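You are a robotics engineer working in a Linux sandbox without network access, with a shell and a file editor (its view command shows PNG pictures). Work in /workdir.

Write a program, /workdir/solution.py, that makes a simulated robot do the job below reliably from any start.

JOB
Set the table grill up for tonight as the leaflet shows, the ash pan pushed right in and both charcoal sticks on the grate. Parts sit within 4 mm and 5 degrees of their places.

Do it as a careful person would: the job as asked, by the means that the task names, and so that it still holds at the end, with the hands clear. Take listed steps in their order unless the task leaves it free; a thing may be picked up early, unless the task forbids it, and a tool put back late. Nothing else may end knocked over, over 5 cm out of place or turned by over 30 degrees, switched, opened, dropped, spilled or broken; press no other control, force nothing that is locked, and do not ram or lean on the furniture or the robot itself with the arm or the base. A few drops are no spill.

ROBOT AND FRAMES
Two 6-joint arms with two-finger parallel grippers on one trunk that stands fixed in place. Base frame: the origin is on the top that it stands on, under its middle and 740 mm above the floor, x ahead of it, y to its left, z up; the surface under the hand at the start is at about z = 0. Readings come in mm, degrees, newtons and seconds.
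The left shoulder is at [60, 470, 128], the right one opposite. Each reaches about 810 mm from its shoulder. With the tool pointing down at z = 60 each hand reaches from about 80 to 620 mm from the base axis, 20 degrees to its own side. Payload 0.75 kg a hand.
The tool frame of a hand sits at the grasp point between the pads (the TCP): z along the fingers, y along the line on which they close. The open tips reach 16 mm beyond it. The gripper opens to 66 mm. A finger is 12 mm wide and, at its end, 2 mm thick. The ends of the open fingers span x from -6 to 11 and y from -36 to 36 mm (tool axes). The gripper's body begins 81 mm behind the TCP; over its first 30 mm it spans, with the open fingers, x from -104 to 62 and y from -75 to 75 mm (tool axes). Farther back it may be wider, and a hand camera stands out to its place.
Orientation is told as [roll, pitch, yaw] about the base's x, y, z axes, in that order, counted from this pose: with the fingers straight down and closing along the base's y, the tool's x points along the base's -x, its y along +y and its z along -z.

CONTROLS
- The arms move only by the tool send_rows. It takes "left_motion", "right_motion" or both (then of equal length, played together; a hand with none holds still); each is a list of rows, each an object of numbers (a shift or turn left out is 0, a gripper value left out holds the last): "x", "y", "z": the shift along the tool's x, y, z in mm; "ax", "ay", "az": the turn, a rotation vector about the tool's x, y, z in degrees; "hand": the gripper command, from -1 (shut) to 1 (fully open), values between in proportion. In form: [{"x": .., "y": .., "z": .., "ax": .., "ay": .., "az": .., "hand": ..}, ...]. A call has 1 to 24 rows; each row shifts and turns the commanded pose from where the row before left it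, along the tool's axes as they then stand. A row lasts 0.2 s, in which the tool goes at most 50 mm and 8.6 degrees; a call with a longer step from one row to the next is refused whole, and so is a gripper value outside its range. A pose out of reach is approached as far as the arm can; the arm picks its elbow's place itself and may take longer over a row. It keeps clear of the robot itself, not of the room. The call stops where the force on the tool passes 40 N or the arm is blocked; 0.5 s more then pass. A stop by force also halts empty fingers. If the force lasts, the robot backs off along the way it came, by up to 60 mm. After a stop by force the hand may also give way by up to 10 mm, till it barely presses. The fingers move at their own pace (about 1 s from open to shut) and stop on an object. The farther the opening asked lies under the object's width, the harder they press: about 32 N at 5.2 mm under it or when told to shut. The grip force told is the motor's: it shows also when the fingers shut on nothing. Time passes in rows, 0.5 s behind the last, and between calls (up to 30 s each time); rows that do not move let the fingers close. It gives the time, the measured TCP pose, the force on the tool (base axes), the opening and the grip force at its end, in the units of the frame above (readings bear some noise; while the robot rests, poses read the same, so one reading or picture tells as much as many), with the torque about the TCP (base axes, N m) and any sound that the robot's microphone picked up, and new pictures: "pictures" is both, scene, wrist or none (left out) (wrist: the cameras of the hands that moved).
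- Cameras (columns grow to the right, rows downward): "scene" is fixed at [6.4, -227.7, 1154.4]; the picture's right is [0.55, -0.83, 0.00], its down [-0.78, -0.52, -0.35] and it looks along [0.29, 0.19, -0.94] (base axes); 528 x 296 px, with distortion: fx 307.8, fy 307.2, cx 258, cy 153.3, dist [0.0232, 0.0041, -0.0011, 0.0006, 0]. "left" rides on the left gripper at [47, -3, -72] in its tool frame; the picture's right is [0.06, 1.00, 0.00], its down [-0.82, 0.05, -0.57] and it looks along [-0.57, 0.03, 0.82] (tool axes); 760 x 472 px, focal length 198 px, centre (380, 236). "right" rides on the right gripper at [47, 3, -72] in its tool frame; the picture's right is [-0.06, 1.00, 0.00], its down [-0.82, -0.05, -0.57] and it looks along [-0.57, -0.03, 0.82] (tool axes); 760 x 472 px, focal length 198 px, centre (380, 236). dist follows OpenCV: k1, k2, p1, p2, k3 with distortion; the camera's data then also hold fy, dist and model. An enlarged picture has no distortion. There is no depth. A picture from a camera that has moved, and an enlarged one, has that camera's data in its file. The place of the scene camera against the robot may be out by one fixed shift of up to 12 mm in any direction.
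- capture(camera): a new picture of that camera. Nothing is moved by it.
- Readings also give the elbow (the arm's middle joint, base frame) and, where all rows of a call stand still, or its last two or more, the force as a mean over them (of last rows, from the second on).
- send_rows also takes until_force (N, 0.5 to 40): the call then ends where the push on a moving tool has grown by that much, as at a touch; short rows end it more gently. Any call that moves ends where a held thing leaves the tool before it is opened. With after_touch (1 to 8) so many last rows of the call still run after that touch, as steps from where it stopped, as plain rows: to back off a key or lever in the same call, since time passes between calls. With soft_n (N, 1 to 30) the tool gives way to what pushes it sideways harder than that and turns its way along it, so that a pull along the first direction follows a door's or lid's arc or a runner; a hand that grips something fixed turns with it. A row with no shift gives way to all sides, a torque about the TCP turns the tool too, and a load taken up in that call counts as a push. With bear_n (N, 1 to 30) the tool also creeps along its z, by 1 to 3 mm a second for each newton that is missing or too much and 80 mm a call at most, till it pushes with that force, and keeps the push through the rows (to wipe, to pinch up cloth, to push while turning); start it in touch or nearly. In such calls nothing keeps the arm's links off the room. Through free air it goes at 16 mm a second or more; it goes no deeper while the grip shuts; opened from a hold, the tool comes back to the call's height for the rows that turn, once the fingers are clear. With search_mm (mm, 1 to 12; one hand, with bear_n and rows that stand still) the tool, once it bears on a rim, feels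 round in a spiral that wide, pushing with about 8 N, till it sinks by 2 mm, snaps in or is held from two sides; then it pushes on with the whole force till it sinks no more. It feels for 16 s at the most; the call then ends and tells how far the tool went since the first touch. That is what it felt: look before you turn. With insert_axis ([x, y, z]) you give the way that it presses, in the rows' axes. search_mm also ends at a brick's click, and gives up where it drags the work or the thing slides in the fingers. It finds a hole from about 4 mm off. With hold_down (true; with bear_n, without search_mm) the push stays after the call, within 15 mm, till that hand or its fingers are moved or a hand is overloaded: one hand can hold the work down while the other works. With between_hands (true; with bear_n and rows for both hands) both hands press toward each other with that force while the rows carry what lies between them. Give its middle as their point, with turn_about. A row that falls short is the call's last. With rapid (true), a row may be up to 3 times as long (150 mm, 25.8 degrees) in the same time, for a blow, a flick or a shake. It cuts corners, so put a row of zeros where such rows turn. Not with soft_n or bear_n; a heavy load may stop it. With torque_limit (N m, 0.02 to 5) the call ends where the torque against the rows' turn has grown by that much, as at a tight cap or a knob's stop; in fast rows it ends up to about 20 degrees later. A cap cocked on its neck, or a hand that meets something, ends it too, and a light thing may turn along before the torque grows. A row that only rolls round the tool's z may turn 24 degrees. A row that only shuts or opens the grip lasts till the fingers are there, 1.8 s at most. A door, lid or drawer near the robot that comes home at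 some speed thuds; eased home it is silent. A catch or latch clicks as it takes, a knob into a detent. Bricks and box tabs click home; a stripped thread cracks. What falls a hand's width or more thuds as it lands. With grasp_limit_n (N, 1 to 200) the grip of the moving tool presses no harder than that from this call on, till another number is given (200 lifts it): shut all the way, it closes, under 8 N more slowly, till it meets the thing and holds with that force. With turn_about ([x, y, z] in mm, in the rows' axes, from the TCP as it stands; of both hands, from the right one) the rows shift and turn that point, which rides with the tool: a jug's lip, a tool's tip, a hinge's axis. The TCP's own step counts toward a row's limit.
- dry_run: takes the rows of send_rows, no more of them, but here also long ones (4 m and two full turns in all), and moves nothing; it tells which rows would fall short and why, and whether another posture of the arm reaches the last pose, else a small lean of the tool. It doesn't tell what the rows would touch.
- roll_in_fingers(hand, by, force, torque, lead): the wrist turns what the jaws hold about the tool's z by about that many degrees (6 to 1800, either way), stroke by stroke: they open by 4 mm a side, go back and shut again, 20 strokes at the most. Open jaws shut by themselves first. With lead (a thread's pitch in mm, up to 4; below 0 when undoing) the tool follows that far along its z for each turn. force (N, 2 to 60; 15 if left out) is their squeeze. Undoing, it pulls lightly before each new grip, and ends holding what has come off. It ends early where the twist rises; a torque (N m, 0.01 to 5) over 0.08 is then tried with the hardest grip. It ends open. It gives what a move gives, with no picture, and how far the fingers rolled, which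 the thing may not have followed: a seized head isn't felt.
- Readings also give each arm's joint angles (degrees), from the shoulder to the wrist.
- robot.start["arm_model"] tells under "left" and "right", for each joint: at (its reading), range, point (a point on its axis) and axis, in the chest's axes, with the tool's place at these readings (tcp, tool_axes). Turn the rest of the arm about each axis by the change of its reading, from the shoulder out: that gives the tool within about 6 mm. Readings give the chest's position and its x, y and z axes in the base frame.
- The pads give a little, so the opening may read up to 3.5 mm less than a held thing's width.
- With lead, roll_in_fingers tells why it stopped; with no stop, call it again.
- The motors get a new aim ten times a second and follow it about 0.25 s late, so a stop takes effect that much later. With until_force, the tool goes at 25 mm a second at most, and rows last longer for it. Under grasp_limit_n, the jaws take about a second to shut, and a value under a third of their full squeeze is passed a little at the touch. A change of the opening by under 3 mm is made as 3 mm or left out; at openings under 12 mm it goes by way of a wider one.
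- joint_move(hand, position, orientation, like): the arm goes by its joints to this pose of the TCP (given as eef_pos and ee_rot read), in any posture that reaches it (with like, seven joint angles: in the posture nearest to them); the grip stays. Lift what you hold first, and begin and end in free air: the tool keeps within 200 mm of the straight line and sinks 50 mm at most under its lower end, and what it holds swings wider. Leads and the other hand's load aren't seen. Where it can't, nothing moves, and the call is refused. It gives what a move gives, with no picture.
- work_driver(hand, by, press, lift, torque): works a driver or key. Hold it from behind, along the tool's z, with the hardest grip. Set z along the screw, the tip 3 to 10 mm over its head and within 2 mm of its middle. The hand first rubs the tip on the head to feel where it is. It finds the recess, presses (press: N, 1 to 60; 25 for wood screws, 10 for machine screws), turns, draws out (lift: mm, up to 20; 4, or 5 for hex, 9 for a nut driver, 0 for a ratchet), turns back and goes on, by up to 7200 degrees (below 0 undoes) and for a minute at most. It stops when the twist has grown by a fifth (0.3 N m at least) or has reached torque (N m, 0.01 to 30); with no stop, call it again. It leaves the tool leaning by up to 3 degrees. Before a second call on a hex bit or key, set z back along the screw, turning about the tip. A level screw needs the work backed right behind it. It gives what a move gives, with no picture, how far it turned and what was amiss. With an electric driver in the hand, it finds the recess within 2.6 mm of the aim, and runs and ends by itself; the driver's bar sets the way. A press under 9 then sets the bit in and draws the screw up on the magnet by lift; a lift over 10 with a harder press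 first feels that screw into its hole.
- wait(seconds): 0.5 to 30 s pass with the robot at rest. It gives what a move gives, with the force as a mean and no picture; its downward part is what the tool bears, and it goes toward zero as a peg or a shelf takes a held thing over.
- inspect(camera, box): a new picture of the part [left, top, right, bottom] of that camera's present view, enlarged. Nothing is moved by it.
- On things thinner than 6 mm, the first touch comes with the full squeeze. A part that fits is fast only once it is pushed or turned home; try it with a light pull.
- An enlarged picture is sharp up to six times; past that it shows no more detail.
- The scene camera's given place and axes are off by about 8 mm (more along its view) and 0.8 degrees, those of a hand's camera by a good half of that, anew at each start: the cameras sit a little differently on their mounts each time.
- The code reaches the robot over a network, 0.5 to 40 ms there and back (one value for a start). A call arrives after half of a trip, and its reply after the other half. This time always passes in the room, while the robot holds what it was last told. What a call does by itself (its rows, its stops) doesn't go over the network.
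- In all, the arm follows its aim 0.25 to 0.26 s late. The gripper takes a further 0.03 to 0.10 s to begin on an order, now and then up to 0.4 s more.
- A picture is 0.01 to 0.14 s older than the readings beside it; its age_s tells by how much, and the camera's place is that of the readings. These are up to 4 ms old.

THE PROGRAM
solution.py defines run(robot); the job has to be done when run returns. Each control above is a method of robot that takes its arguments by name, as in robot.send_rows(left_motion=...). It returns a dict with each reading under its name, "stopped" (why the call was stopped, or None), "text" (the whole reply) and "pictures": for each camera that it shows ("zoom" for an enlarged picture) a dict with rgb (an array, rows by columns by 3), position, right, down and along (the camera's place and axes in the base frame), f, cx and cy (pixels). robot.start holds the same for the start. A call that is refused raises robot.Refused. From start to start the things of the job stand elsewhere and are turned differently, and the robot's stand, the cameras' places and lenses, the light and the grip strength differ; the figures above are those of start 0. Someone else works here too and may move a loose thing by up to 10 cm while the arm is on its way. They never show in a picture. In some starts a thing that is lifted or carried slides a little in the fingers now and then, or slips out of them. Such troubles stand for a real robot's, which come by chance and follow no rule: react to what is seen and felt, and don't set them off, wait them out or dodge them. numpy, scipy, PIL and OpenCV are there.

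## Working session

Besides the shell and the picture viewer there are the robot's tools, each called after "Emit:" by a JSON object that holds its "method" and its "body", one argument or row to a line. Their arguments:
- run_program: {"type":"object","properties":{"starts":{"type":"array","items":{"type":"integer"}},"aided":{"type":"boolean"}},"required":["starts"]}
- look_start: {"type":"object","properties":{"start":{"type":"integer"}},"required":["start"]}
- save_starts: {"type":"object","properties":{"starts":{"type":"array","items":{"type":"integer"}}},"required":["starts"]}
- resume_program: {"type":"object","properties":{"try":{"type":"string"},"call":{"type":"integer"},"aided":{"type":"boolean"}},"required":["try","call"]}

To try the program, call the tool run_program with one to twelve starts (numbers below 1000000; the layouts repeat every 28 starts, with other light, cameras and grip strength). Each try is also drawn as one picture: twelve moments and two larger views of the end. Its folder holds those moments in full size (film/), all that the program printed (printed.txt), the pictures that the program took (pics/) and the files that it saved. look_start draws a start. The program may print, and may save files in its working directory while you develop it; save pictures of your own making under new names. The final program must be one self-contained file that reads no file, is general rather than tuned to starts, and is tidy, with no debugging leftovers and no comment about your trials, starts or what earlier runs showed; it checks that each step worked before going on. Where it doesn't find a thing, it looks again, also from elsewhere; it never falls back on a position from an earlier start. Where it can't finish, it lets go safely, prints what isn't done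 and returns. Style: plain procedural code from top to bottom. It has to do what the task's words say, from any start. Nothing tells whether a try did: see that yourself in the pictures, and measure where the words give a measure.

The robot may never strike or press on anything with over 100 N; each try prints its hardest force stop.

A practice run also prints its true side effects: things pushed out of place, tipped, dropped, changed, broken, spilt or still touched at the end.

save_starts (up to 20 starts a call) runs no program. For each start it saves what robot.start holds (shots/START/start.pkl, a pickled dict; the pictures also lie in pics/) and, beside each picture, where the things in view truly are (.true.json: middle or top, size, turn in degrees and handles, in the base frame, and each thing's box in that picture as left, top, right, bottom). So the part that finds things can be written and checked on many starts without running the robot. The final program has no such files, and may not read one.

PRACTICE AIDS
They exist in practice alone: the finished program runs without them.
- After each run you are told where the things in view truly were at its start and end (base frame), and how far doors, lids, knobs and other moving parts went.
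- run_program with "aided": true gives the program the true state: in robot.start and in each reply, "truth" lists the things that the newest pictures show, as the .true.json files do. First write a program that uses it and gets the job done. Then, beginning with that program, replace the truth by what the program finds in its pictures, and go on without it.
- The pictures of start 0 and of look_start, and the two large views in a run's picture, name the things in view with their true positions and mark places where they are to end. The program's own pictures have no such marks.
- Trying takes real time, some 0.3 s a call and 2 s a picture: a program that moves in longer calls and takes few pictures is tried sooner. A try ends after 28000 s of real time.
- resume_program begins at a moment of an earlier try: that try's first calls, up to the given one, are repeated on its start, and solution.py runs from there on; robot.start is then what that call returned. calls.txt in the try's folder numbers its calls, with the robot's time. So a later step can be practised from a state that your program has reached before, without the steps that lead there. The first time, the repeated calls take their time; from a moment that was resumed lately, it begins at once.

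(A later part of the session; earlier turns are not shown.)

```bash
cd /workdir && ls && wc -l src/* && cat mk.sh && cat src/00_head* src/10_models* src/20_arm*
```

```text
__pycache__
build.sh
dev
lst.py
mk.sh
pics
runs
shots
solution.py
src
start0
  103 src/00_head.py
  206 src/10_models.py
   72 src/20_arm.py
  173 src/30_vision.py
   99 src/35_search.py
  139 src/40_room.py
  136 src/50_motion.py
   78 src/60_look.py
  116 src/70_survey.py
  173 src/75_plan.py
  117 src/77_tow.py
  229 src/80_handle.py
   63 src/85_recover.py
  104 src/90_run.py
 1808 total
#!/bin/sh
# mk.sh -> solution.py with logging; mk.sh final -> the tidy file
cd /workdir; cat src/[0-9]*.py > dev/sol.py
if [ "$1" = final ]; then grep -v '#dev$' dev/sol.py > solution.py; else cat dev/sol.py dev/harness.py > solution.py; fi
printf 'def log(*a): pass\ndef drove(*a): pass\n' >> dev/sol.py
python3 -m py_compile solution.py
"""Sets the table grill up: ash pan, fire grate, charcoal, rails, wind guard, rack.

All lengths are in mm and all angles in degrees. A pose is a 4 x 4 matrix in the base frame.
Every part has a model whose edges are fitted to the hand cameras' pictures; the hands are
guided by those fits, since the motors' readings alone are too coarse for the parts' clearances.
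"""
import contextlib
import functools
import itertools

import cv2
import numpy as np
from scipy.optimize import least_squares
from scipy.spatial import ConvexHull
from scipy.spatial.transform import Rotation

RNG = np.random.default_rng(0)


class Trouble(Exception):
    """A step did not work; the caller looks again and tries anew."""


# ---------------------------------------------------------------- poses

def pose(position=(0, 0, 0), rotation=None):
    T = np.eye(4)
    T[:3, 3] = position
    if rotation is not None:
        T[:3, :3] = rotation
    return T


def shift(x=0.0, y=0.0, z=0.0):
    return pose((x, y, z))


def turn(axis, angle):
    """A turn about the x (0), y (1) or z (2) axis."""
    c, s = np.cos(np.radians(angle)), np.sin(np.radians(angle))
    i, j = (axis + 1) % 3, (axis + 2) % 3
    T = np.eye(4)
    T[i, i], T[i, j], T[j, i], T[j, j] = c, -s, s, c
    return T


def on_table(x, y, yaw):
    return shift(x, y) @ turn(2, yaw)


def inv(T):
    return pose(-T[:3, :3].T @ T[:3, 3], T[:3, :3].T)


def apply(T, points):
    return np.asarray(points, float) @ T[:3, :3].T + T[:3, 3]


def yaw_of(T):
    return np.degrees(np.arctan2(T[1, 0], T[0, 0]))


def tilt_of(T):
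    return np.degrees(np.arccos(np.clip(T[2, 2], -1, 1)))


def flat(T):
    return on_table(T[0, 3], T[1, 3], yaw_of(T))


def wrap(angle):
    return (angle + 180) % 360 - 180


def unit(v):
    return v / np.maximum(np.linalg.norm(v, axis=-1, keepdims=True), 1e-9)


def nudge(T, step):
    """T shifted by step[:3] and turned about its own origin by step[3:] (base axes)."""
    return pose(T[:3, 3] + step[:3], Rotation.from_rotvec(step[3:], degrees=True).as_matrix() @ T[:3, :3])


def step_between(A, B):
    """The step that nudges A to B."""
    return np.r_[B[:3, 3] - A[:3, 3], Rotation.from_matrix(B[:3, :3] @ A[:3, :3].T).as_rotvec(degrees=True)]


def apart(A, B):
    """Distance and angle between two poses."""
    step = step_between(A, B)
    return np.linalg.norm(step[:3]), np.linalg.norm(step[3:])


def spread(T, shifts, turns, about=None):
    """Covariance of a step of T, for given deviations along and about the axes of the pose `about`."""
    about = pose(T[:3, 3]) if about is None else about
    J = np.zeros((6, 6))
    J[:3, :3] = J[3:, 3:] = about[:3, :3]
    J[:3, 3:] = np.radians(np.cross(about[:3, :3].T, T[:3, 3] - about[:3, 3]).T)
    return J @ np.diag(np.r_[np.ones(3) * shifts, np.ones(3) * turns] ** 2) @ J.T


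# ---------------------------------------------------------------- models of the things

CLAY, DARK, RED, STEEL, WOOD, PAPER = range(6)
TINTS = np.array([(0.3, 0.37, 0.47), (-1.1, -0.95, -0.6), (-0.45, -1.05, -1.0), (-0.05, 0.12, 0.47),
                  (0.05, 0.05, 0.05), (-0.05, 0.2, 0.65)], np.float32)   # log of each stuff's colour over the table's


def solid(corners, stuff=DARK, rounded=False):
    """A convex solid. Of a rounded one, the edges between its facets show only as its outline."""
    corners = np.array(corners, float)
    planes = []
    for plane in ConvexHull(corners).equations:
        if all(np.abs(plane - other).max() > 1e-4 for other in planes):
            planes.append(plane)
    planes = np.array(planes)
    touching = np.abs(corners @ planes[:, :3].T + planes[:, 3]) < 1e-3
    edges = []
    for a, b in itertools.combinations(range(len(planes)), 2):
        ends = corners[touching[:, a] & touching[:, b]]
        if len(ends) == 2:
            edges.append((ends[0], ends[1], planes[a, :3], planes[b, :3], rounded and planes[a, :3] @ planes[b, :3] > 0.6))
    return {"corners": corners, "planes": planes, "edges": edges, "stuff": stuff}


def corners_of(xs, ys, zs):
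    return list(itertools.product(xs, ys, zs))


def box(xs, ys, zs, stuff=DARK):
    return solid(corners_of(xs, ys, zs), stuff)


def prism(outline, axis, ends, stuff=DARK, rounded=False):
    return solid([np.insert(np.array(p, float), axis, e) for p in outline for e in ends], stuff, rounded)


def rod(middle, radius, axis, ends, stuff=STEEL, facets=12):
    a = (np.arange(facets) + 0.5) * 2 * np.pi / facets
    return prism(np.c_[np.cos(a), np.sin(a)] * radius + middle, axis, ends, stuff, True)


def stack(solids):
    """The planes of several solids as one array: solid, face, equation."""
    planes = np.zeros((len(solids), max(len(s["planes"]) for s in solids), 4), np.float32)
    planes[:, :, 3] = -1e4
    for i, s in enumerate(solids):
        planes[i, :len(s["planes"])] = s["planes"]
    return planes


def heights(planes, points):
    """How far each point lies outside each face: face, solid, point."""
    faces = planes.transpose(1, 0, 2)
    return faces[..., :3] @ points.T.astype(np.float32) + faces[..., 3:]


def hidden(planes, points, eye):
    """Which points have one of the solids between them and the eye."""
    near = heights(planes, points) + 0.05
    rate = heights(planes, eye[None]) + 0.05 - near
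    with np.errstate(divide="ignore", invalid="ignore"):
        cut = -near / np.where(np.abs(rate) < 1e-6, 1e-6, rate)
    enter = np.where(rate <= -1e-6, cut, 0.002).max(0)
    leave = np.where(rate > -1e-6, cut, 1).min(0)
    return (np.minimum(leave, 1) > np.maximum(enter, 0.002)).any(0)


def edge_samples(solids, spacing):
    """Points on those edges of a union of solids that show as a line."""
    rows = []
    for s in solids:
        for a, b, n1, n2, soft in s["edges"]:
            length = np.linalg.norm(b - a)
            count = max(round(length / spacing), int(length > 1.5))
            rows += [np.r_[a + (b - a) * (k + 0.5) / count, (b - a) / length, n1, n2, soft, s["stuff"]] for k in range(count)]
    rows = np.array(rows)
    planes, stuff = stack(solids), np.array([s["stuff"] for s in solids])
    u, v = rows[:, 6:9], np.cross(rows[:, 3:6], rows[:, 6:9])
    around = []
    for a in np.radians(np.arange(8) * 45 + 22.5):
        within = heights(planes, rows[:, :3] + 0.15 * (np.cos(a) * u + np.sin(a) * v)).max(0) < 0
        around.append(np.where(within, stuff[:, None], -1).max(0))
    around = np.array(around)
    filled = (around >= 0).sum(0)
    square = np.abs((rows[:, 6:9] * rows[:, 9:12]).sum(1)) < 0.1
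    seam = (filled == 4) & square & (np.where(around < 0, 99, around).min(0) == around.max(0))
    rows = rows[(filled < 8) & ~seam]
    return rows[np.sort(np.unique(np.round(np.c_[rows[:, :3], np.abs(rows[:, 3:6])]), axis=0, return_index=True)[1])]


def shell(solids, spacing=14):
    """Solids with points along their edges, for telling how far two things are apart."""
    points = np.vstack([np.linspace(a, b, 2 + int(np.linalg.norm(b - a) / spacing)) for s in solids for a, b, *_ in s["edges"]])
    points = points[np.unique(np.round(points / 3), axis=0, return_index=True)[1]]
    middle = (points.min(0) + points.max(0)) / 2
    return {"planes": stack(solids), "points": points, "middle": middle, "radius": np.linalg.norm(points - middle, axis=1).max()}


def model(solids, rough, spacing):
    """A thing as the cameras see it (solids) and as it is in the way (rough)."""
    return dict(shell(rough), sight=stack(solids), stuffs=np.array([s["stuff"] for s in solids]), edges=edge_samples(solids, spacing))


RIM, LEDGE, SLOT_FLOOR, NOTCH_FLOOR = 126, 59, 29, 118


def body_model():
    """The slot is in the -y wall, the pins stand on the +y wall."""
    rough = [box((-125, 125), (53, 75), (8, RIM), CLAY), box((-125, 125), (-75, -53), (LEDGE, RIM), CLAY),
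             box((-125, 125), (-75, 53), (8, SLOT_FLOOR), CLAY)]
    fine = [box((-45, 45), (-75.3, -75), (71.5, 106), PAPER)]
    for s in (-1, 1):
        rough += [box((53 * s, 125 * s), (-75, 53), (SLOT_FLOOR, LEDGE), CLAY),
                  box((103 * s, 125 * s), (-53, 53), (LEDGE, NOTCH_FLOOR), CLAY),
                  box((117.3 * s, 125 * s), (-53, 53), (NOTCH_FLOOR, RIM), CLAY),
                  rod((108 * s, 64), 3, 2, (RIM, RIM + 15), facets=8)]
        rough += [box((103 * s, 117.3 * s), ys, (NOTCH_FLOOR, RIM), CLAY) for ys in ((-53, -45), (-29, 29), (45, 53))]
        fine += [box((110.9 * s, 125 * s), ys, (23, 109)) for ys in ((-75.5, -75), (75, 75.5))]
        for zs in ((8, 23), (109, RIM - 0.3)):
            fine += [box((-125.5, 125.5), (75 * s, 75.5 * s), zs), box((125 * s, 125.5 * s), (-75, 75), zs)]
    return model(rough + fine, rough, 7)


def pan_model():
    """The knob is at -y; the front plate's back is at y = -45.5."""
    front = [box((-60, 60), (-48.5, -45.5), (0, 33.6), RED), box((-6.9, 6.9), (-75.5, -48.5), (5.3, 28.4))]

    def wall(low, high):
        return solid(corners_of(*low, [0]) + corners_of(*high, [22.3]), STEEL)
    tray = [box((-47, 47), (-42.6, 71.1), (0, 1), STEEL), wall(((-47.8, 47.8), (71.1, 71.9)), ((-50.3, 50.3), (73, 73.8))),
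            wall(((-47.8, 47.8), (-43.4, -42.6)), ((-50.3, 50.3), (-45.5, -44.7)))]
    tray += [wall(((47 * s, 47.8 * s), (-42.6, 71.1)), ((49.5 * s, 50.3 * s), (-44.7, 73))) for s in (-1, 1)]
    return model(front + tray, front + [box((-50, 50), (-45.5, 74), (0, 22.3))], 4)


def grate_model():
    """Bars along y, a tab in the middle, and ribs that make a bed for a stick at x = -56 and x = 56."""
    raised = [box((-3.9, 3.9), (-19.8, 19.8), (7.4, 39))] + [box((x - 3.9, x + 3.9), (-42, 42), (7.4, 15.6)) for x in (-80, -32, 32, 80)]
    bars = [box((x - 3.9, x + 3.9), (-42.4, 42.4), (0, 7.4)) for x in range(-96, 97, 16)]
    frame = [box((-99.9, 99.9), (42.4 * s, 50 * s), (0, 7.4)) for s in (-1, 1)]
    return model(raised + bars + frame, raised + [box((-100, 100), (-50, 50), (0, 8))], 7)


def stick_model():
    """A hexagonal stick along y."""
    a = np.radians(np.arange(6) * 60)
    stick = [prism(np.c_[18 * np.cos(a), 15.6 + 18 * np.sin(a)], 1, (-40, 40))]
    return model(stick, stick, 2.5)


def rail_model():
    rail = [box((-116, 116), (-7, 7), (0, 14), STEEL)]
    made = model(rail, rail, 4)
    ends = edge_samples(rail, 1.5)
    made["edges"] = np.vstack([made["edges"][np.abs(made["edges"][:, 3]) > 0.5], ends[np.abs(ends[:, 3]) < 0.5]])
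    return made


def guard_model():
    """The long wall is at +y, the sleeves stand at y = 20.5."""
    walls = [box((-123.4, 123.4), (27.2, 30), (0, 60), RED)]
    for s in (-1, 1):
        walls += [prism([(27.2, 0), (27.2, 60), (1.5, 60), (-29.3, 30.5), (-29.3, 0)], 0, (120.6 * s, 123.4 * s), RED),
                  rod((108 * s, 20.6), 6.6, 2, (0, 30))]
    return model(walls, walls, 4)


def rack_model():
    """The origin is under the middle of the grid; the handle is at -y."""
    handle = [box((-8, 8), (-125.3, -77), (8.5, 24.3), WOOD), box((-5, 5), (-77, -57.5), (14.3, 17.2), STEEL)]
    grid = [rod((x, 17), 1.5, 1, (-57, 57), facets=8) for x in range(-96, 97, 12)]
    feet = []
    for s in (-1, 1):
        grid += [box((-97.5, 97.5), (53.7 * s, 57.5 * s), (13, 16.2), STEEL), box((-97, 97), (23.5 * s, 28.6 * s), (13, 16.2), STEEL)]
        feet += [box((90 * s, 98 * s), (20 * t, 28 * t), (0, 13)) for t in (-1, 1)]
    return model(handle + grid, handle + feet + [box((-97.5, 97.5), (-57.5, 57.5), (15.5, 18.5))], 7)


def leaflet_model():
    """The sheet leans back on its stand and faces -y."""
    sheet = [prism([(-96.5, 0), (52, 265), (53, 264.5), (-95.5, 0)], 0, (-210, 210), PAPER)]
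    return model(sheet, [prism([(-96.5, 0), (52, 265), (96.5, 0)], 0, (-210, 210))], 12)


def finger_solids(side, grown=0.0):
    """One finger in the tool frame, as it stands with the jaws shut."""
    def section(xs, ys, z):
        return corners_of((xs[0] - grown, xs[1] + grown), (side * (ys[0] - 0.3 * grown), side * (ys[1] + grown)), [z])
    return [solid(section((-3, 7), (0, 2.2), 16 + grown) + section((-25, 20), (6, 23), -46)),
            solid(section((-22, 19), (6, 21), -37) + section((-25, 28), (6.5, 23), -44)
                  + section((-25, 28), (6.5, 23), -54) + section((-19, 21), (6.5, 23), -62)),
            solid(section((-19, 21), (6.5, 23), -62) + section((-19, 21), (6.5, 23), -81))]


MODELS = {"body": body_model(), "pan": pan_model(), "grate": grate_model(), "stick": stick_model(),
          "rail": rail_model(), "guard": guard_model(), "rack": rack_model(), "leaflet": leaflet_model()}
FINGERS = {side: dict(shell(finger_solids(side), 10), sight=stack(finger_solids(side, 1.2))) for side in (-1, 1)}
PALM = shell([box((-30, 26), (-75, 75), (-104, -81)), box((26, 62), (-12, 12), (-90, -68)),
              box((-32, 28), (-28, 28), (-225, -104)), box((-108, -32), (-23, 23), (-135, -94))], 22)
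UPPER_LINK = shell([box((-25, 25), (-35, 35), (90, 270)), box((-25, 85), (-38, 38), (270, 335))], 45)
FORE_LINK = shell([box((-28, 28), (-35, 35), (0, 300))], 35)
ARM_BASE = shell([rod((0, 0), 128, 2, (0, 70)), rod((0, 0), 105, 2, (70, 120)), rod((0, 0), 70, 2, (120, 170)),
                  box((-210, 0), (-45, 45), (0, 70))], 40)
STAND = shell([rod((0, 0), 50, 2, (0, 110), facets=8), solid(corners_of((-28, 28), (-28, 28), [100]) + corners_of((-250, 10), (-45, 45), [900]))], 45)


# ---------------------------------------------------------------- the arms' geometry

HANDS = ("left", "right")
SIDE = {"left": 1, "right": -1}
OTHER = {"left": "right", "right": "left"}
DOWN = pose(rotation=np.diag([-1.0, 1.0, -1.0]))
LOWEST = np.array([-110, -85, 19, -130, 12, -170])
HIGHEST = np.array([140, 67, 168, 130, 123, 170])
UPPER_ARM, ELBOW_OFFSET, FOREARM, HAND_LENGTH = 300.0, 59.55, 300.0, 199.8


def shoulder(hand):
    return np.array([60.0, 470.0 * SIDE[hand], 128.0])


def joint_frames(hand, q):
    """The frames behind the six joints, and the tool's."""
    s = -SIDE[hand]
    links = [pose(shoulder(hand)) @ turn(2, s * q[0]), turn(1, q[1]), shift(ELBOW_OFFSET, 0, UPPER_ARM) @ turn(1, q[2]),
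             shift(z=FOREARM) @ turn(2, s * q[3]), turn(1, q[4]), turn(2, s * q[5]), shift(z=HAND_LENGTH)]
    return list(itertools.accumulate(links, np.matmul))


def tool_at(hand, q):
    return joint_frames(hand, q)[-1]


def jacobian(hand, q):
    """The step of the tool for one degree of each joint."""
    frames, s = joint_frames(hand, q), -SIDE[hand]
    axes = np.array([F[:3, 1] if k in (1, 2, 4) else s * F[:3, 2] for k, F in enumerate(frames[:6])])
    return np.c_[np.radians(np.cross(axes, [frames[6][:3, 3] - F[:3, 3] for F in frames[:6]])), axes].T


def postures(hand, T):
    """The joint angles for an array of tool poses, and which of them are within reach."""
    s = -SIDE[hand]
    x, y, z = np.moveaxis(T[..., :3, 3] - HAND_LENGTH * T[..., :3, 2] - shoulder(hand), -1, 0)
    upper, offset = np.hypot(UPPER_ARM, ELBOW_OFFSET), np.arctan2(ELBOW_OFFSET, UPPER_ARM)
    bend = np.arccos(np.clip((x * x + y * y + z * z - upper ** 2 - FOREARM ** 2) / (2 * upper * FOREARM), -1, 1))
    waist, elbow = np.arctan2(y, x), bend + offset
    lift = np.arctan2(np.hypot(x, y), z) - offset - np.arctan2(FOREARM * np.sin(bend), upper + FOREARM * np.cos(bend))
    cw, sw, cp, sp = (f(a)[..., None] for a in (waist, lift + elbow) for f in (np.cos, np.sin))
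    outward, across = cw * T[..., 0, :3] + sw * T[..., 1, :3], cw * T[..., 1, :3] - sw * T[..., 0, :3]
    under, along = cp * outward - sp * T[..., 2, :3], sp * outward + cp * T[..., 2, :3]
    q = np.degrees(np.stack([s * waist, lift, elbow, s * np.arctan2(across[..., 2], under[..., 2]),
                             np.arccos(np.clip(along[..., 2], -1, 1)), s * np.arctan2(along[..., 1], -along[..., 0])], -1))
    return q, ((q >= LOWEST) & (q <= HIGHEST)).all(-1)


def posture(hand, T):
    """The joint angles that put the tool at T, or None if it is out of reach."""
    q, reached = postures(hand, T)
    return q if reached else None


def strain(hand, ways):
    """How near the joints come to their limits along each way of tool poses; infinite if too near."""
    q = postures(hand, ways)[0]
    slack = (np.minimum(q - LOWEST, HIGHEST - q) / (10, 8, 6, 10, 3, 10)).min((-1, -2))
    smooth = np.abs(q - q[..., :1, :]).max((-1, -2)) < 120
    return np.where((slack > 1) & smooth, 3 / np.maximum(slack, 1) ** 2, np.inf)


def camera_mount(hand):
    """The nominal pose of a hand's camera in its tool frame."""
    s = SIDE[hand]
    right, down = unit(np.array([0.0597 * s, 0.9982, 0])), np.array([-0.817, 0.0487 * s, -0.5745])
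    along = unit(np.cross(right, down))
    return pose((47.5, -2.85 * s, -71.6), np.c_[right, np.cross(along, right), along])
```

```bash
cd /workdir && cat src/30_vision* src/35_search*
```

```text
# ---------------------------------------------------------------- fitting models to pictures

def new_view(picture, camera, screens=()):
    """A picture with its camera's pose and the (planes, pose) pairs that hide things from it."""
    return {"image": cv2.GaussianBlur(picture["rgb"].astype(np.float32), (0, 0), 0.8), "f": picture["f"],
            "centre": np.array([picture["cx"], picture["cy"]]) - 0.5, "camera": camera, "screens": list(screens), "kept": {}}


def project(view, points):
    """Pixels of points that are given in the camera's frame."""
    return points[..., :2] / np.maximum(points[..., 2:], 1.0) * view["f"] + view["centre"]


def sample(image, pixels):
    pixels = pixels.astype(np.float32)
    return cv2.remap(image, pixels[..., 0], pixels[..., 1], cv2.INTER_LINEAR, borderMode=cv2.BORDER_REPLICATE)


def in_frame(view, points, border=3):
    size = np.array(view["image"].shape[1::-1])
    pixels = project(view, points)
    return (points[..., 2] > 10) & (pixels > border).all(-1) & (pixels < size - 1 - border).all(-1)


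def in_sight(view, thing, T, points, candidates):
    """Which of the candidate points of a thing at T are in the picture, with nothing before them."""
    seen = candidates & in_frame(view, apply(inv(view["camera"]) @ T, points))
    for planes, place in [(thing["sight"], T)] + view["screens"]:
        if seen.any():
            seen[seen] = ~hidden(planes, apply(inv(place) @ T, points[seen]), apply(inv(place), view["camera"][:3, 3]))
    return seen


def facing_edges(view, thing, T):
    edges = thing["edges"]
    to_eye = apply(inv(T), view["camera"][:3, 3]) - edges[:, :3]
    first, second = (to_eye * edges[:, 6:9]).sum(1) > 0, (to_eye * edges[:, 9:12]).sum(1) > 0
    return np.where(edges[:, 12] > 0, first != second, first | second)


def visible_edges(view, thing, T):
    return thing["edges"][in_sight(view, thing, T, thing["edges"][:, :3], facing_edges(view, thing, T))]


def edge_lines(view, T, edges):
    """Pixel and normal of each edge sample, and how a step of T moves it along that normal."""
    camera = view["camera"]
    points = apply(inv(camera) @ T, edges[:, :3])
    pixels = project(view, points)
    tangent = unit(project(view, apply(inv(camera) @ T, edges[:, :3] + 0.1 * edges[:, 3:6])) - pixels)
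    normal = np.c_[-tangent[:, 1], tangent[:, 0]]
    slope = np.c_[normal, -(normal * points[:, :2]).sum(1) / points[:, 2]] * view["f"] / points[:, 2:] @ camera[:3, :3].T
    return pixels, normal, np.c_[slope, np.radians(np.cross(edges[:, :3] @ T[:3, :3].T, slope))]


def nearest_edges(view, pixels, normal, reach):
    """Offset along each normal to the likeliest line in the picture, and that line's weight."""
    steps = np.arange(-np.ceil(reach) - 1, np.ceil(reach) + 1.1, 0.5)
    across = pixels[:, None] + steps[:, None] * normal[:, None]
    along = np.c_[-normal[:, 1], normal[:, 0]][:, None]
    profile = sum(sample(view["image"], across + k * along) for k in (-1.5, 0, 1.5)) / 3
    change = np.linalg.norm(profile[:, 2:] - profile[:, :-2], axis=2)
    before, here, after, steps = change[:, :-2], change[:, 1:-1], change[:, 2:], steps[2:-2]
    merit = ((here >= before) & (here > after) & (here > 3.5)) * np.sqrt(np.minimum(here, 40)) * np.exp(-0.5 * (steps / (0.6 * reach)) ** 2)
    best = np.arange(len(pixels)), merit.argmax(1)
    a, b, c = before[best], here[best], after[best]
    offset = steps[best[1]] + 0.5 * np.clip(0.5 * (a - c) / np.minimum(a - 2 * b + c, -1e-6), -0.5, 0.5)
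    return offset, np.where(merit[best] > 0, np.minimum(b / 14, 1), 0)


def refine(thing, views, T, prior, covariance, reaches=(5, 4, 3, 2, 2)):
    """Pulls the model's edges onto the pictures' lines. Gives the pose, its covariance, the number of visible
    edge samples, the share of them that found a line ("match"), and that share at the thing's worst end."""
    stiffness = np.linalg.inv(covariance)
    for n, reach in enumerate(reaches):
        if n % 2 == 0:
            shown = [(view, edges) for view in views for edges in [visible_edges(view, thing, T)] if len(edges)]
        if not shown:
            return {"pose": T, "covariance": covariance, "match": 0.0, "worst": 0.0, "count": 0}
        found = []
        for view, edges in shown:
            pixels, normal, slope = edge_lines(view, T, edges)
            found.append(np.c_[slope, np.transpose(nearest_edges(view, pixels, normal, reach))])
        found = np.vstack(found)
        slope, offset, weight = found[:, :6], found[:, 6], found[:, 7]
        step = np.zeros(6)
        for k in range(6):
            robust = 0.5 * weight / (1 + ((offset - slope @ step) / max(0.7, 0.6 * reach * 0.7 ** k)) ** 2) ** 2
            information = slope.T @ (slope * robust[:, None]) + stiffness
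            step = np.linalg.solve(information, slope.T @ (robust * offset) + stiffness @ step_between(T, prior))
        T = nudge(T, step)
    hits = np.minimum(2 * weight, 1) * np.exp(-0.5 * (offset - slope @ step) ** 2)
    low, high = thing["edges"][:, :2].min(0), thing["edges"][:, :2].max(0)
    where = (np.vstack([edges[:, :2] for _, edges in shown]) - low) / (high - low)
    worst = min([hits[end].mean() for end in np.hstack([where < 0.15, where > 0.85]).T if end.sum() >= 12], default=hits.mean())
    return {"pose": T, "covariance": np.linalg.inv(information), "match": hits.mean(), "worst": worst, "count": len(hits)}


def line_distances(view):
    """For eight directions, each pixel's distance from the nearest line that runs that way."""
    if "distances" not in view["kept"]:
        dx, dy = cv2.Sobel(view["image"], -1, 1, 0) / 8, cv2.Sobel(view["image"], -1, 0, 1) / 8
        xx, xy, yy = (cv2.GaussianBlur((a * b).sum(2), (0, 0), 0.7) for a, b in ((dx, dx), (dx, dy), (dy, dy)))
        angle, strength = 0.5 * np.arctan2(2 * xy, xx - yy), np.sqrt(np.hypot(2 * xy, xx - yy))
        lines = cv2.Canny((40 * strength * np.cos(angle)).astype(np.int16), (40 * strength * np.sin(angle)).astype(np.int16),
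                          40 * 4, 40 * 7, L2gradient=True) > 0
        view["kept"]["distances"] = np.array([cv2.distanceTransform(
            (~(lines & (np.cos(2 * angle - k * np.pi / 4) > 0.75))).astype(np.uint8), cv2.DIST_L2, 3) for k in range(8)])
    return view["kept"]["distances"]


def overlap(view, rotations, positions, edges, blur):
    """For many poses at once, how well each edge sample lies on a line of its own direction."""
    to_camera = inv(view["camera"])
    rotations = (to_camera[:3, :3] @ rotations).transpose(0, 2, 1).astype(np.float32)
    points = edges[:, :3].astype(np.float32) @ rotations + apply(to_camera, positions)[:, None].astype(np.float32)
    ways = edges[:, 3:6].astype(np.float32) @ rotations
    tangent = ways[..., :2] * points[..., 2:] - points[..., :2] * ways[..., 2:]
    way = np.round(np.arctan2(tangent[..., 0], -tangent[..., 1]) * 8 / np.pi).astype(int) % 8
    inside = in_frame(view, points)
    pixels = np.round(project(view, points) * inside[..., None]).astype(int)
    return np.where(inside, np.exp(-0.5 * (line_distances(view)[way, pixels[..., 1], pixels[..., 0]] / blur) ** 2), 0.3)


def locate(thing, views, prior, covariance):
    """Finds a thing whose pose is only roughly known: tries many poses, then refines the best ones."""
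    fits = [refine(thing, views, prior, prior, covariance)]
    shown = [(view, edges[RNG.permutation(len(edges))[:160 // len(views)]])
             for view in views for edges in [visible_edges(view, thing, prior)] if len(edges) > 5]
    if not shown:
        return fits[0]
    root = np.linalg.cholesky(covariance)
    draws, scatter = RNG.normal(size=(1500, 6)) * 1.3, 0.4
    for blur in (7, 5, 3.5, 2.5):
        steps = draws @ root.T
        rotations = Rotation.from_rotvec(steps[:, 3:], degrees=True).as_matrix() @ prior[:3, :3]
        merit = np.hstack([overlap(view, rotations, prior[:3, 3] + steps[:, :3], edges, blur) for view, edges in shown]).mean(1)
        best = draws[np.argsort(0.002 * (draws ** 2).sum(1) - merit)[:50]]
        draws = np.vstack([best, np.repeat(best, 16, 0) + scatter * RNG.normal(size=(800, 6))])
        scatter *= 0.6
    tried = []
    for draw in best:
        if len(tried) < 3 and all(np.linalg.norm(draw - other) > 0.8 for other in tried):
            tried.append(draw)
            fits.append(refine(thing, views, nudge(prior, root @ draw), prior, covariance))
    return max(fits, key=lambda fit: fit["match"] * min(1, fit["count"] / 30)
               - 0.002 * np.sum(np.linalg.solve(root, step_between(prior, fit["pose"])) ** 2))


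def fingertip_model(width):
    """The outlines of the open fingers' ends, as their own camera sees them."""
    lines = (((8.13, 2.41, 15.43), (17.43, 22.89, -31.23), 0.04, 0.7, 24), ((6.76, -0.13, 16.08), (-2.95, -0.24, 15.64), 0.2, 0.8, 10),
             ((-1.93, -0.1, 14.93), (-25.69, 6.58, -49.48), 0.04, 0.9, 28))
    rows = []
    for side in (-1, 1):
        for a, b, first, last, count in lines:
            a, b = ((np.array(p) + (0, width / 2, 0)) * (1, side, 1) for p in (a, b))
            rows += [np.r_[a + t * (b - a), unit(b - a), 0, 0, -1, 0, 0, -1, 0, DARK] for t in np.linspace(first, last, count)]
    return {"edges": np.array(rows), "sight": stack([box((0, 1), (0, 1), (900, 901))])}


def fit_mount(hand, views):
    """Where a hand's camera truly sits in the tool frame, from where its pictures show the open fingers' tips."""
    nominal = camera_mount(hand)
    fit = locate(fingertip_model(views[0]["width"]), [dict(view, camera=nominal, screens=[]) for view in views],
                 np.eye(4), spread(np.eye(4), 4.5, 0.3, nominal))
    return inv(fit["pose"]) @ nominal


def finger_screens(tool, width):
    return [(FINGERS[side]["sight"], tool @ shift(y=side * width / 2)) for side in (-1, 1)]


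# ---------------------------------------------------------------- searching the table for a thing

CELL = 2.0
LEVELS = {"body": RIM, "pan": 18, "grate": 10, "stick": 18, "rail": 10, "guard": 30, "rack": 16}
TURNS = {"body": 180, "grate": 180, "stick": 180, "rail": 180}


def grid_over(area, level, cell):
    xs, ys = np.arange(area[0], area[1], cell) + cell / 2, np.arange(area[2], area[3], cell) + cell / 2
    return np.stack(np.broadcast_arrays(xs[None], ys[:, None], level), -1).astype(np.float32)


def unscreened(view, points):
    seen = in_frame(view, apply(inv(view["camera"]), points))
    for planes, place in view["screens"]:
        if seen.any():
            seen[seen] = ~hidden(planes, apply(inv(place), points[seen]), apply(inv(place), view["camera"][:3, 3]))
    return seen


def tints(view):
    """The picture's colours as logs over the colour of the table's wood."""
    if "tints" not in view["kept"]:
        logs = np.log(view["image"] + 4)
        table = grid_over((0, 650, -650, 550), 0, 12).reshape(-1, 3)
        shown = sample(logs, project(view, apply(inv(view["camera"]), table[unscreened(view, table)]))[None])[0]
        shown = shown[(shown[:, 0] - shown[:, 1] < 0.45) & (shown[:, 0] - shown[:, 2] > 0.3)]
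        view["kept"]["tints"] = logs - (np.median(shown, 0) if len(shown) > 20 else np.log([168, 139, 94])).astype(np.float32)
    return view["kept"]["tints"]


def traits(plan):
    """Of tints seen from above: how dark, pale grey and red each place is, and which way a line runs there."""
    def above(value, limit, width):
        return np.clip(0.5 + (value - limit) / width, 0, 1)
    red, green, blue = cv2.split(plan)
    grey, bright = above(blue - red, 0.27, 0.25), above((red + green + blue) / 3, -0.42, 0.35)
    dx, dy = cv2.Sobel(plan, -1, 1, 0) / 8, cv2.Sobel(plan, -1, 0, 1) / 8
    xx, xy, yy = (cv2.transform(a * b, np.ones((1, 3))) for a, b in ((dx, dx), (dx, dy), (dy, dy)))
    found = [grey * (1 - bright), grey * bright, above(red - green, 0.22, 0.25), (xx - yy) / (xx + yy + 0.01), 2 * xy / (xx + yy + 0.01)]
    return np.dstack([cv2.GaussianBlur(cv2.resize(trait, None, fx=0.5, fy=0.5, interpolation=cv2.INTER_AREA), (0, 0), 1.0) for trait in found])


def table_map(views, area, level):
    """The traits of the table at a level, merged over the views, and how well each place is seen."""
    points, coarse = grid_over(area, level, CELL), grid_over(area, level, 6 * CELL)
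    total, weights = 0, 0
    for view in views:
        merged = traits(sample(tints(view), project(view, apply(inv(view["camera"]), points))))
        ray = view["camera"][:3, 3] - coarse
        weight = ray[..., 2] ** 2 / (ray ** 2).sum(-1) ** 2 * 4e5 * unscreened(view, coarse.reshape(-1, 3)).reshape(coarse.shape[:2])
        weight = cv2.resize(cv2.erode(weight, np.ones((3, 3))), merged.shape[1::-1]).astype(np.float32)
        total, weights = total + merged * weight[..., None], weights + weight
    return total / (weights[..., None] + 0.03), weights


def top_view(thing, rest, level):
    """The tints of a resting thing as seen from above, and its outline."""
    reach = 4 * CELL * np.ceil((np.linalg.norm(apply(rest, thing["points"])[:, :2], axis=1).max() + 20) / (4 * CELL)) + CELL
    ground = grid_over((-reach, reach, -reach, reach), 0, CELL / 2)
    points = apply(inv(rest), ground.reshape(-1, 3))
    tops = np.zeros((len(thing["sight"]), len(points)), np.float32)
    for top, planes in zip(tops, thing["sight"]):
        rate = (planes[:, :3] @ rest[2, :3])[:, None]
        cut = -heights(planes[None], points)[:, 0] / np.where(np.abs(rate) < 1e-6, 1e-6, rate)
        upper, lower = np.where(rate > -1e-6, cut, 1e3).min(0), np.where(rate <= -1e-6, cut, -1e3).max(0)
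        top[:] = upper * (upper > lower) * (upper < level + 45)
    covered = tops.max(0) > 0
    shade = 0.006 * np.clip(level - tops.max(0), 0, 60)
    plan = ((TINTS[thing["stuffs"][tops.argmax(0)]] - shade[:, None]) * covered[:, None]).reshape(ground.shape)
    outline = cv2.dilate(covered.reshape(ground.shape[:2]).astype(np.float32), cv2.getStructuringElement(cv2.MORPH_ELLIPSE, (25, 25)))
    return cv2.resize(np.dstack([plan, outline]).astype(np.float32), None, fx=0.5, fy=0.5, interpolation=cv2.INTER_AREA)


def proposals(kind, table, area, rest, level, count):
    """The poses at which a thing's top view agrees best with a table map, with their agreement."""
    plan = top_view(MODELS[kind], rest, level)
    worth = np.array([1, 1, 1.5, 1, 1] if kind != "body" else [0.3, 0.3, 0.3, 1, 1], np.float32)
    table = table * worth
    layers, energy, scores = cv2.split(table), (table ** 2).sum(2), []
    yaws = np.arange(0, TURNS.get(kind, 360), 10 if kind == "stick" else 4)
    for yaw in yaws:
        turned = cv2.warpAffine(plan, cv2.getRotationMatrix2D(((len(plan) - 1) / 2,) * 2, -float(yaw), 1), plan.shape[:2])
        wanted = traits(np.ascontiguousarray(turned[..., :3])) * worth
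        window = cv2.resize(turned[..., 3], wanted.shape[:2], interpolation=cv2.INTER_AREA)
        agreement = sum(cv2.filter2D(layer, -1, wish, borderType=cv2.BORDER_CONSTANT)
                        for layer, wish in zip(layers, cv2.split(wanted)) if np.abs(wish).max() > 0.05)
        own = (wanted ** 2).sum()
        scores.append(agreement / np.sqrt(own * (cv2.filter2D(energy, -1, window, borderType=cv2.BORDER_CONSTANT) + 0.15 * own)))
    scores, places, found = np.array(scores), grid_over(area, 0, 2 * CELL), []
    for _ in range(count):
        k, row, column = np.unravel_index(scores.argmax(), scores.shape)
        found.append((scores[k, row, column], on_table(*places[row, column, :2], yaws[k]) @ rest))
        alike = np.abs(wrap((yaws - yaws[k]) * 360 / TURNS.get(kind, 360))) < 60
        near = np.linalg.norm(places - places[row, column], axis=2) < 22
        scores[alike[:, None, None] & near] = -1
    return found
```

```bash
cd /workdir && cat src/40_room* src/50_motion*
```

```text
# ---------------------------------------------------------------- what is where, and what is in the way

ROBOT = {}   # "link": the robot's controls
ARMS = {}    # hand -> its posture, calibration, last command and load
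WHERE = {}   # name of a thing -> its pose
MOUNTED = []   # the parts that sit in or on the body
FAILED = []   # (hand, tool pose) of the grasps that did not work


def kind_of(name):
    return name.split()[0]


def model_of(name):
    return MODELS[kind_of(name)]


def tool_of(hand):
    return tool_at(hand, ARMS[hand]["q"])


def camera_of(hand):
    return tool_of(hand) @ ARMS[hand]["mount"]


def gap(first, A, second, B, enough=60):
    """How far two shells at A and B are apart at least; beyond `enough` it is only estimated."""
    relative = inv(A) @ B
    rough = np.linalg.norm(apply(relative, second["middle"]) - first["middle"]) - first["radius"] - second["radius"]
    if rough > enough:
        return rough
    return min(heights(first["planes"], apply(relative, second["points"])).max(0).min(),
               heights(second["planes"], apply(inv(relative), first["points"])).max(0).min())


def hand_shells(T, width):
    return [(PALM, T)] + [(FINGERS[side], T @ shift(y=side * width / 2)) for side in (-1, 1)]


def link_shells(hand, q):
    frames = joint_frames(hand, q)
    return [(UPPER_LINK, frames[1]), (FORE_LINK, frames[2])]


def arm_shells(hand):
    arm = ARMS[hand]
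    return link_shells(hand, arm["q"]) + hand_shells(tool_of(hand), arm["width"])


def fixtures():
    return [(STAND, np.eye(4))] + [(ARM_BASE, pose(shoulder(hand) * (1, 1, 0))) for hand in HANDS]


def obstacles(layout, without=()):
    return fixtures() + [(model_of(name), T) for name, T in layout.items() if name not in without]


def load_of(hand):
    arm = ARMS[hand]
    return (model_of(arm["holds"]), arm["grasp"]) if arm["holds"] else None


def around(hand):
    """Everything that an arm must keep clear of."""
    return obstacles(WHERE, [ARMS[hand]["holds"]]) + arm_shells(OTHER[hand])


def clearance(shells, others, enough=60):
    return min([enough] + [gap(first, A, second, B, enough) for first, A in shells for second, B in others])


def wall_gap(shells):
    """How far shells keep from where walls may stand: behind the leaflet and at the table's ends."""
    points = np.vstack([apply(T, first["points"]) for first, T in shells])
    back = WHERE["leaflet"][0, 3] + 95 if "leaflet" in WHERE else 660
    return min(back - points[:, 0].max(), 790 - np.abs(points[:, 1]).max())


def height_of(shells):
    return min(apply(T, first["points"])[:, 2].min() for first, T in shells)


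def room_for(hand, q, width, others, load=None, enough=60):
    """The least gap between the arm in posture q, with its load (model, grasp), and everything else.
    The lowest 50 mm over the table count as taken, since a thing may have been moved there."""
    T, links = tool_at(hand, q), link_shells(hand, q)
    moving = hand_shells(T, width) + ([(load[0], T @ inv(load[1]))] if load else [])
    return min(clearance(moving, others + links[:1], enough), clearance(links[1:], others, enough),
               wall_gap(moving + links) + 10, max(height_of(moving) - 50, 0.3 * height_of(moving)))


def joint_path(start, end, pace=1.0):
    """Postures from start to end, one for each row, easing in and out."""
    count = int(np.ceil(np.abs((end - start) / (3.2, 3.2, 4.5, 6, 6, 7)).max() / pace)) + 1
    times = np.cumsum([0.4] + [1] * (count - 1) + [0.6, 0.25])
    return list(start + np.outer(times / times[-1], end - start))


def line_path(hand, start, end, step=12.0):
    """Postures along the straight line between two tool poses, or None if it leaves the reach."""
    whole = step_between(start, end)
    count = int(np.ceil(max(np.linalg.norm(whole[:3]) / step, np.linalg.norm(whole[3:]) / 4, 1)))
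    path = [posture(hand, nudge(start, whole * (k + 1) / count)) for k in range(count)]
    return None if any(q is None for q in path) or np.abs(np.diff(path + path[-1:], axis=0)).max() > 40 else path


def route(hand, start, goal, width, others, load=None, margin=22):
    """Corner postures of a free way between two postures."""
    ends = [(tool_at(hand, q), room_for(hand, q, width, others, load, margin)) for q in (start, goal)]

    def free(a, b):
        path = joint_path(a, b, 0.7)
        for k in RNG.permutation(len(path)):
            T = tool_at(hand, path[k])
            needed = min([margin] + [room - 1.5 + 0.2 * apart(T, end)[0] for end, room in ends])
            if room_for(hand, path[k], width, others, load, margin) < needed:
                return False
        return True

    def raised(q, by, inward):
        T = tool_at(hand, q)
        return posture(hand, shift(*(unit(shoulder(hand) - T[:3, 3])[:2] * inward), by) @ T)

    if free(start, goal):
        return [goal]
    lifts = [(by, inward) for by in (30, 70, 120, 180, 250) for inward in (0, 40, 100)]
    sides = [[q] + [up for lift in lifts for up in [raised(q, *lift)] if up is not None and free(q, up)] for q in (start, goal)]
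    pairs = sorted(itertools.product(*sides), key=lambda pair: tool_at(hand, pair[0])[2, 3] + tool_at(hand, pair[1])[2, 3])
    for a, b in pairs[1:]:
        if free(a, b):
            return [q for q in (a, b) if q is not start and q is not goal] + [goal]
    for _ in range(60):
        a, b = (side[RNG.integers(len(side))] for side in sides)
        between = np.clip((a + b) / 2 + RNG.normal(size=6) * (15, 12, 12, 10, 15, 40) - (0, 20, 0, 0, 0, 0), LOWEST, HIGHEST)
        if free(a, between) and free(between, b):
            return [a, between, b, goal]
    raise Trouble(f"no free way for the {hand} arm")


# ---------------------------------------------------------------- moving

def read_tool(reply, hand):
    return pose(reply[hand + "_eef_pos"], Rotation.from_euler("xyz", reply[hand + "_ee_rot"], degrees=True).as_matrix()) @ DOWN


def note(reply):
    """Takes over a reply's readings; the pose and the joint angles make up for each other's rounding."""
    for hand, arm in ARMS.items():
        joints = np.delete(reply[hand + "_joint angles"], 2)
        J = jacobian(hand, joints)
        arm["read"] = joints + np.linalg.solve(J.T @ J + np.eye(6), J.T @ step_between(tool_at(hand, joints), read_tool(reply, hand)))
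        arm["q"] = arm["read"] + arm["offsets"]
        arm["width"], arm["force"] = reply[hand + "_gripper_width"], np.array(reply[hand + "_ft_force"])
        if arm["holds"]:
            WHERE[arm["holds"]] = tool_of(hand) @ inv(arm["grasp"])
    return reply


def wake(robot):
    ROBOT["link"] = robot
    WHERE.clear()
    MOUNTED.clear()
    FAILED.clear()
    for hand in HANDS:
        ARMS[hand] = {"offsets": np.zeros(6), "mount": camera_mount(hand), "holds": None, "grasp": None,
                      "learnt": np.zeros((3, 6)), "command": None, "plan": None, "exit": None}
    note(robot.start)


def take_command(hand):
    """Makes the commanded pose known, by commanding the posture that the arm is in."""
    arm = ARMS[hand]
    q = arm["read"] + lead(hand, arm["read"], np.zeros(6, int))
    arm["command"] = tool_at(hand, q)
    angles = Rotation.from_matrix((arm["command"] @ DOWN)[:3, :3]).as_euler("xyz", degrees=True)
    with contextlib.suppress(ROBOT["link"].Refused):
        note(ROBOT["link"].joint_move(hand=hand, position=arm["command"][:3, 3].tolist(), orientation=angles.tolist(),
                                      like=np.insert(q, 2, 0).tolist()))


def lead(hand, q, way):
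    """How far the command must lead each joint, against its load and, in the way it goes, its friction."""
    out = np.linalg.norm((joint_frames(hand, q)[3][:3, 3] - shoulder(hand))[:2])
    load = np.array([0, -0.0024 * out, -0.4, 0, -0.05, 0])
    friction = np.array([0.15, 0.1 + 0.0015 * out, 0.35, 0.18, 0.2, 0.22])
    return load + way * friction + ARMS[hand]["learnt"][way, range(6)]


def send(hand, aims, width=None, **options):
    """Commands the tool through the poses `aims`, a row each unless a step is too long for one."""
    arm, rows = ARMS[hand], []
    for aim in aims:
        whole, start = step_between(arm["command"], aim), arm["command"]
        count = int(max(np.linalg.norm(whole[:3]) / 48, np.linalg.norm(whole[3:]) / 8.3)) + 1
        for k in range(count):
            following = nudge(start, whole * (k + 1) / count)
            rows.append(dict(zip(("x", "y", "z", "ax", "ay", "az"), step_between(np.eye(4), inv(arm["command"]) @ following).tolist())))
            arm["command"] = following
    if width is not None:
        rows[0]["hand"] = float(np.clip(width / 33 - 1, -1, 1))
    for first in range(0, len(rows), 24):
        reply = note(ROBOT["link"].send_rows(**{hand + "_motion": rows[first:first + 24]}, **options))
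        if reply["stopped"]:
            arm["command"] = read_tool(reply, hand)
            raise Trouble(f"the {hand} arm was {reply['stopped']}")
    return reply


def drive(hand, path, width=None, free=True):
    """Goes through the postures of a path. In free air, what the joints fall short by is learnt."""
    arm = ARMS[hand]
    wanted = [arm["read"]] + [q - arm["offsets"] for q in path]
    aims = []
    for k, q in enumerate(wanted[1:], 1):
        change = q - wanted[max(k - 3, 0)]
        way = (np.sign(change) * (np.abs(change) > (0.03, 0.08, 0.08, 0.06, 0.06, 0.08))).astype(int)
        aims.append(tool_at(hand, q + lead(hand, q, way)))
    send(hand, aims, width)
    drove(hand, wanted, way, free)  #dev
    if free:
        learnt = arm["learnt"]
        learnt[way, range(6)] += 0.5 * np.clip(wanted[-1] - arm["read"], -0.4, 0.4) * (way != 0)
        learnt[0] = (learnt[1] + learnt[-1]) / 2
        np.clip(learnt, -0.8, 0.8, out=learnt)


def travel(hand, goal, width=None):
    """Takes the arm to a posture by a free way."""
    arm = ARMS[hand]
    corners = [arm["q"]] + route(hand, arm["q"], goal, max(arm["width"], width or 0), around(hand), load_of(hand))
    drive(hand, [q for a, b in zip(corners, corners[1:]) for q in joint_path(a, b)], width)


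def glide(hand, T, step=12.0, width=None, free=True):
    """Takes the tool to T in a straight line, `step` mm a row."""
    path = line_path(hand, tool_of(hand), T, step)
    if path is None:
        raise Trouble(f"out of the {hand} arm's reach")
    drive(hand, path, width, free)


def ease(hand, T, stretch=14.0):
    """Takes the tool slowly to T in short stretches; False as soon as something holds it back."""
    start = tool_of(hand)
    whole = step_between(start, T)
    count = int(np.linalg.norm(whole[:3]) / stretch) + 1
    for k in range(count):
        aim = nudge(start, whole * (k + 1) / count)
        glide(hand, aim, 4, free=False)
        log("ease", step_between(tool_of(hand), aim), ARMS[hand]["force"])  #dev
        if apart(tool_of(hand), aim)[0] > 6:
            return False
    return True


def misfit(thing, A, B):
    """How far a thing's points at A lie from those at B at most: across, and in height."""
    moves = np.abs(apply(A, thing["points"]) - apply(B, thing["points"]))
    return np.hypot(moves[:, 0], moves[:, 1]).max(), moves[:, 2].max()


def settle(hand, T, limit, tries=4):
    """Corrects the tool's pose in free air till its load, or else its fingers, are within `limit` of where T has them."""
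    thing, grasp = load_of(hand) or (FINGERS[1], np.eye(4))
    for _ in range(tries):
        across, height = misfit(thing, tool_of(hand) @ inv(grasp), T @ inv(grasp))
        if across < limit and height < 2.5:
            break
        glide(hand, T)


def set_jaws(hand, width, **options):
    send(hand, [ARMS[hand]["command"]], width, **options)
```

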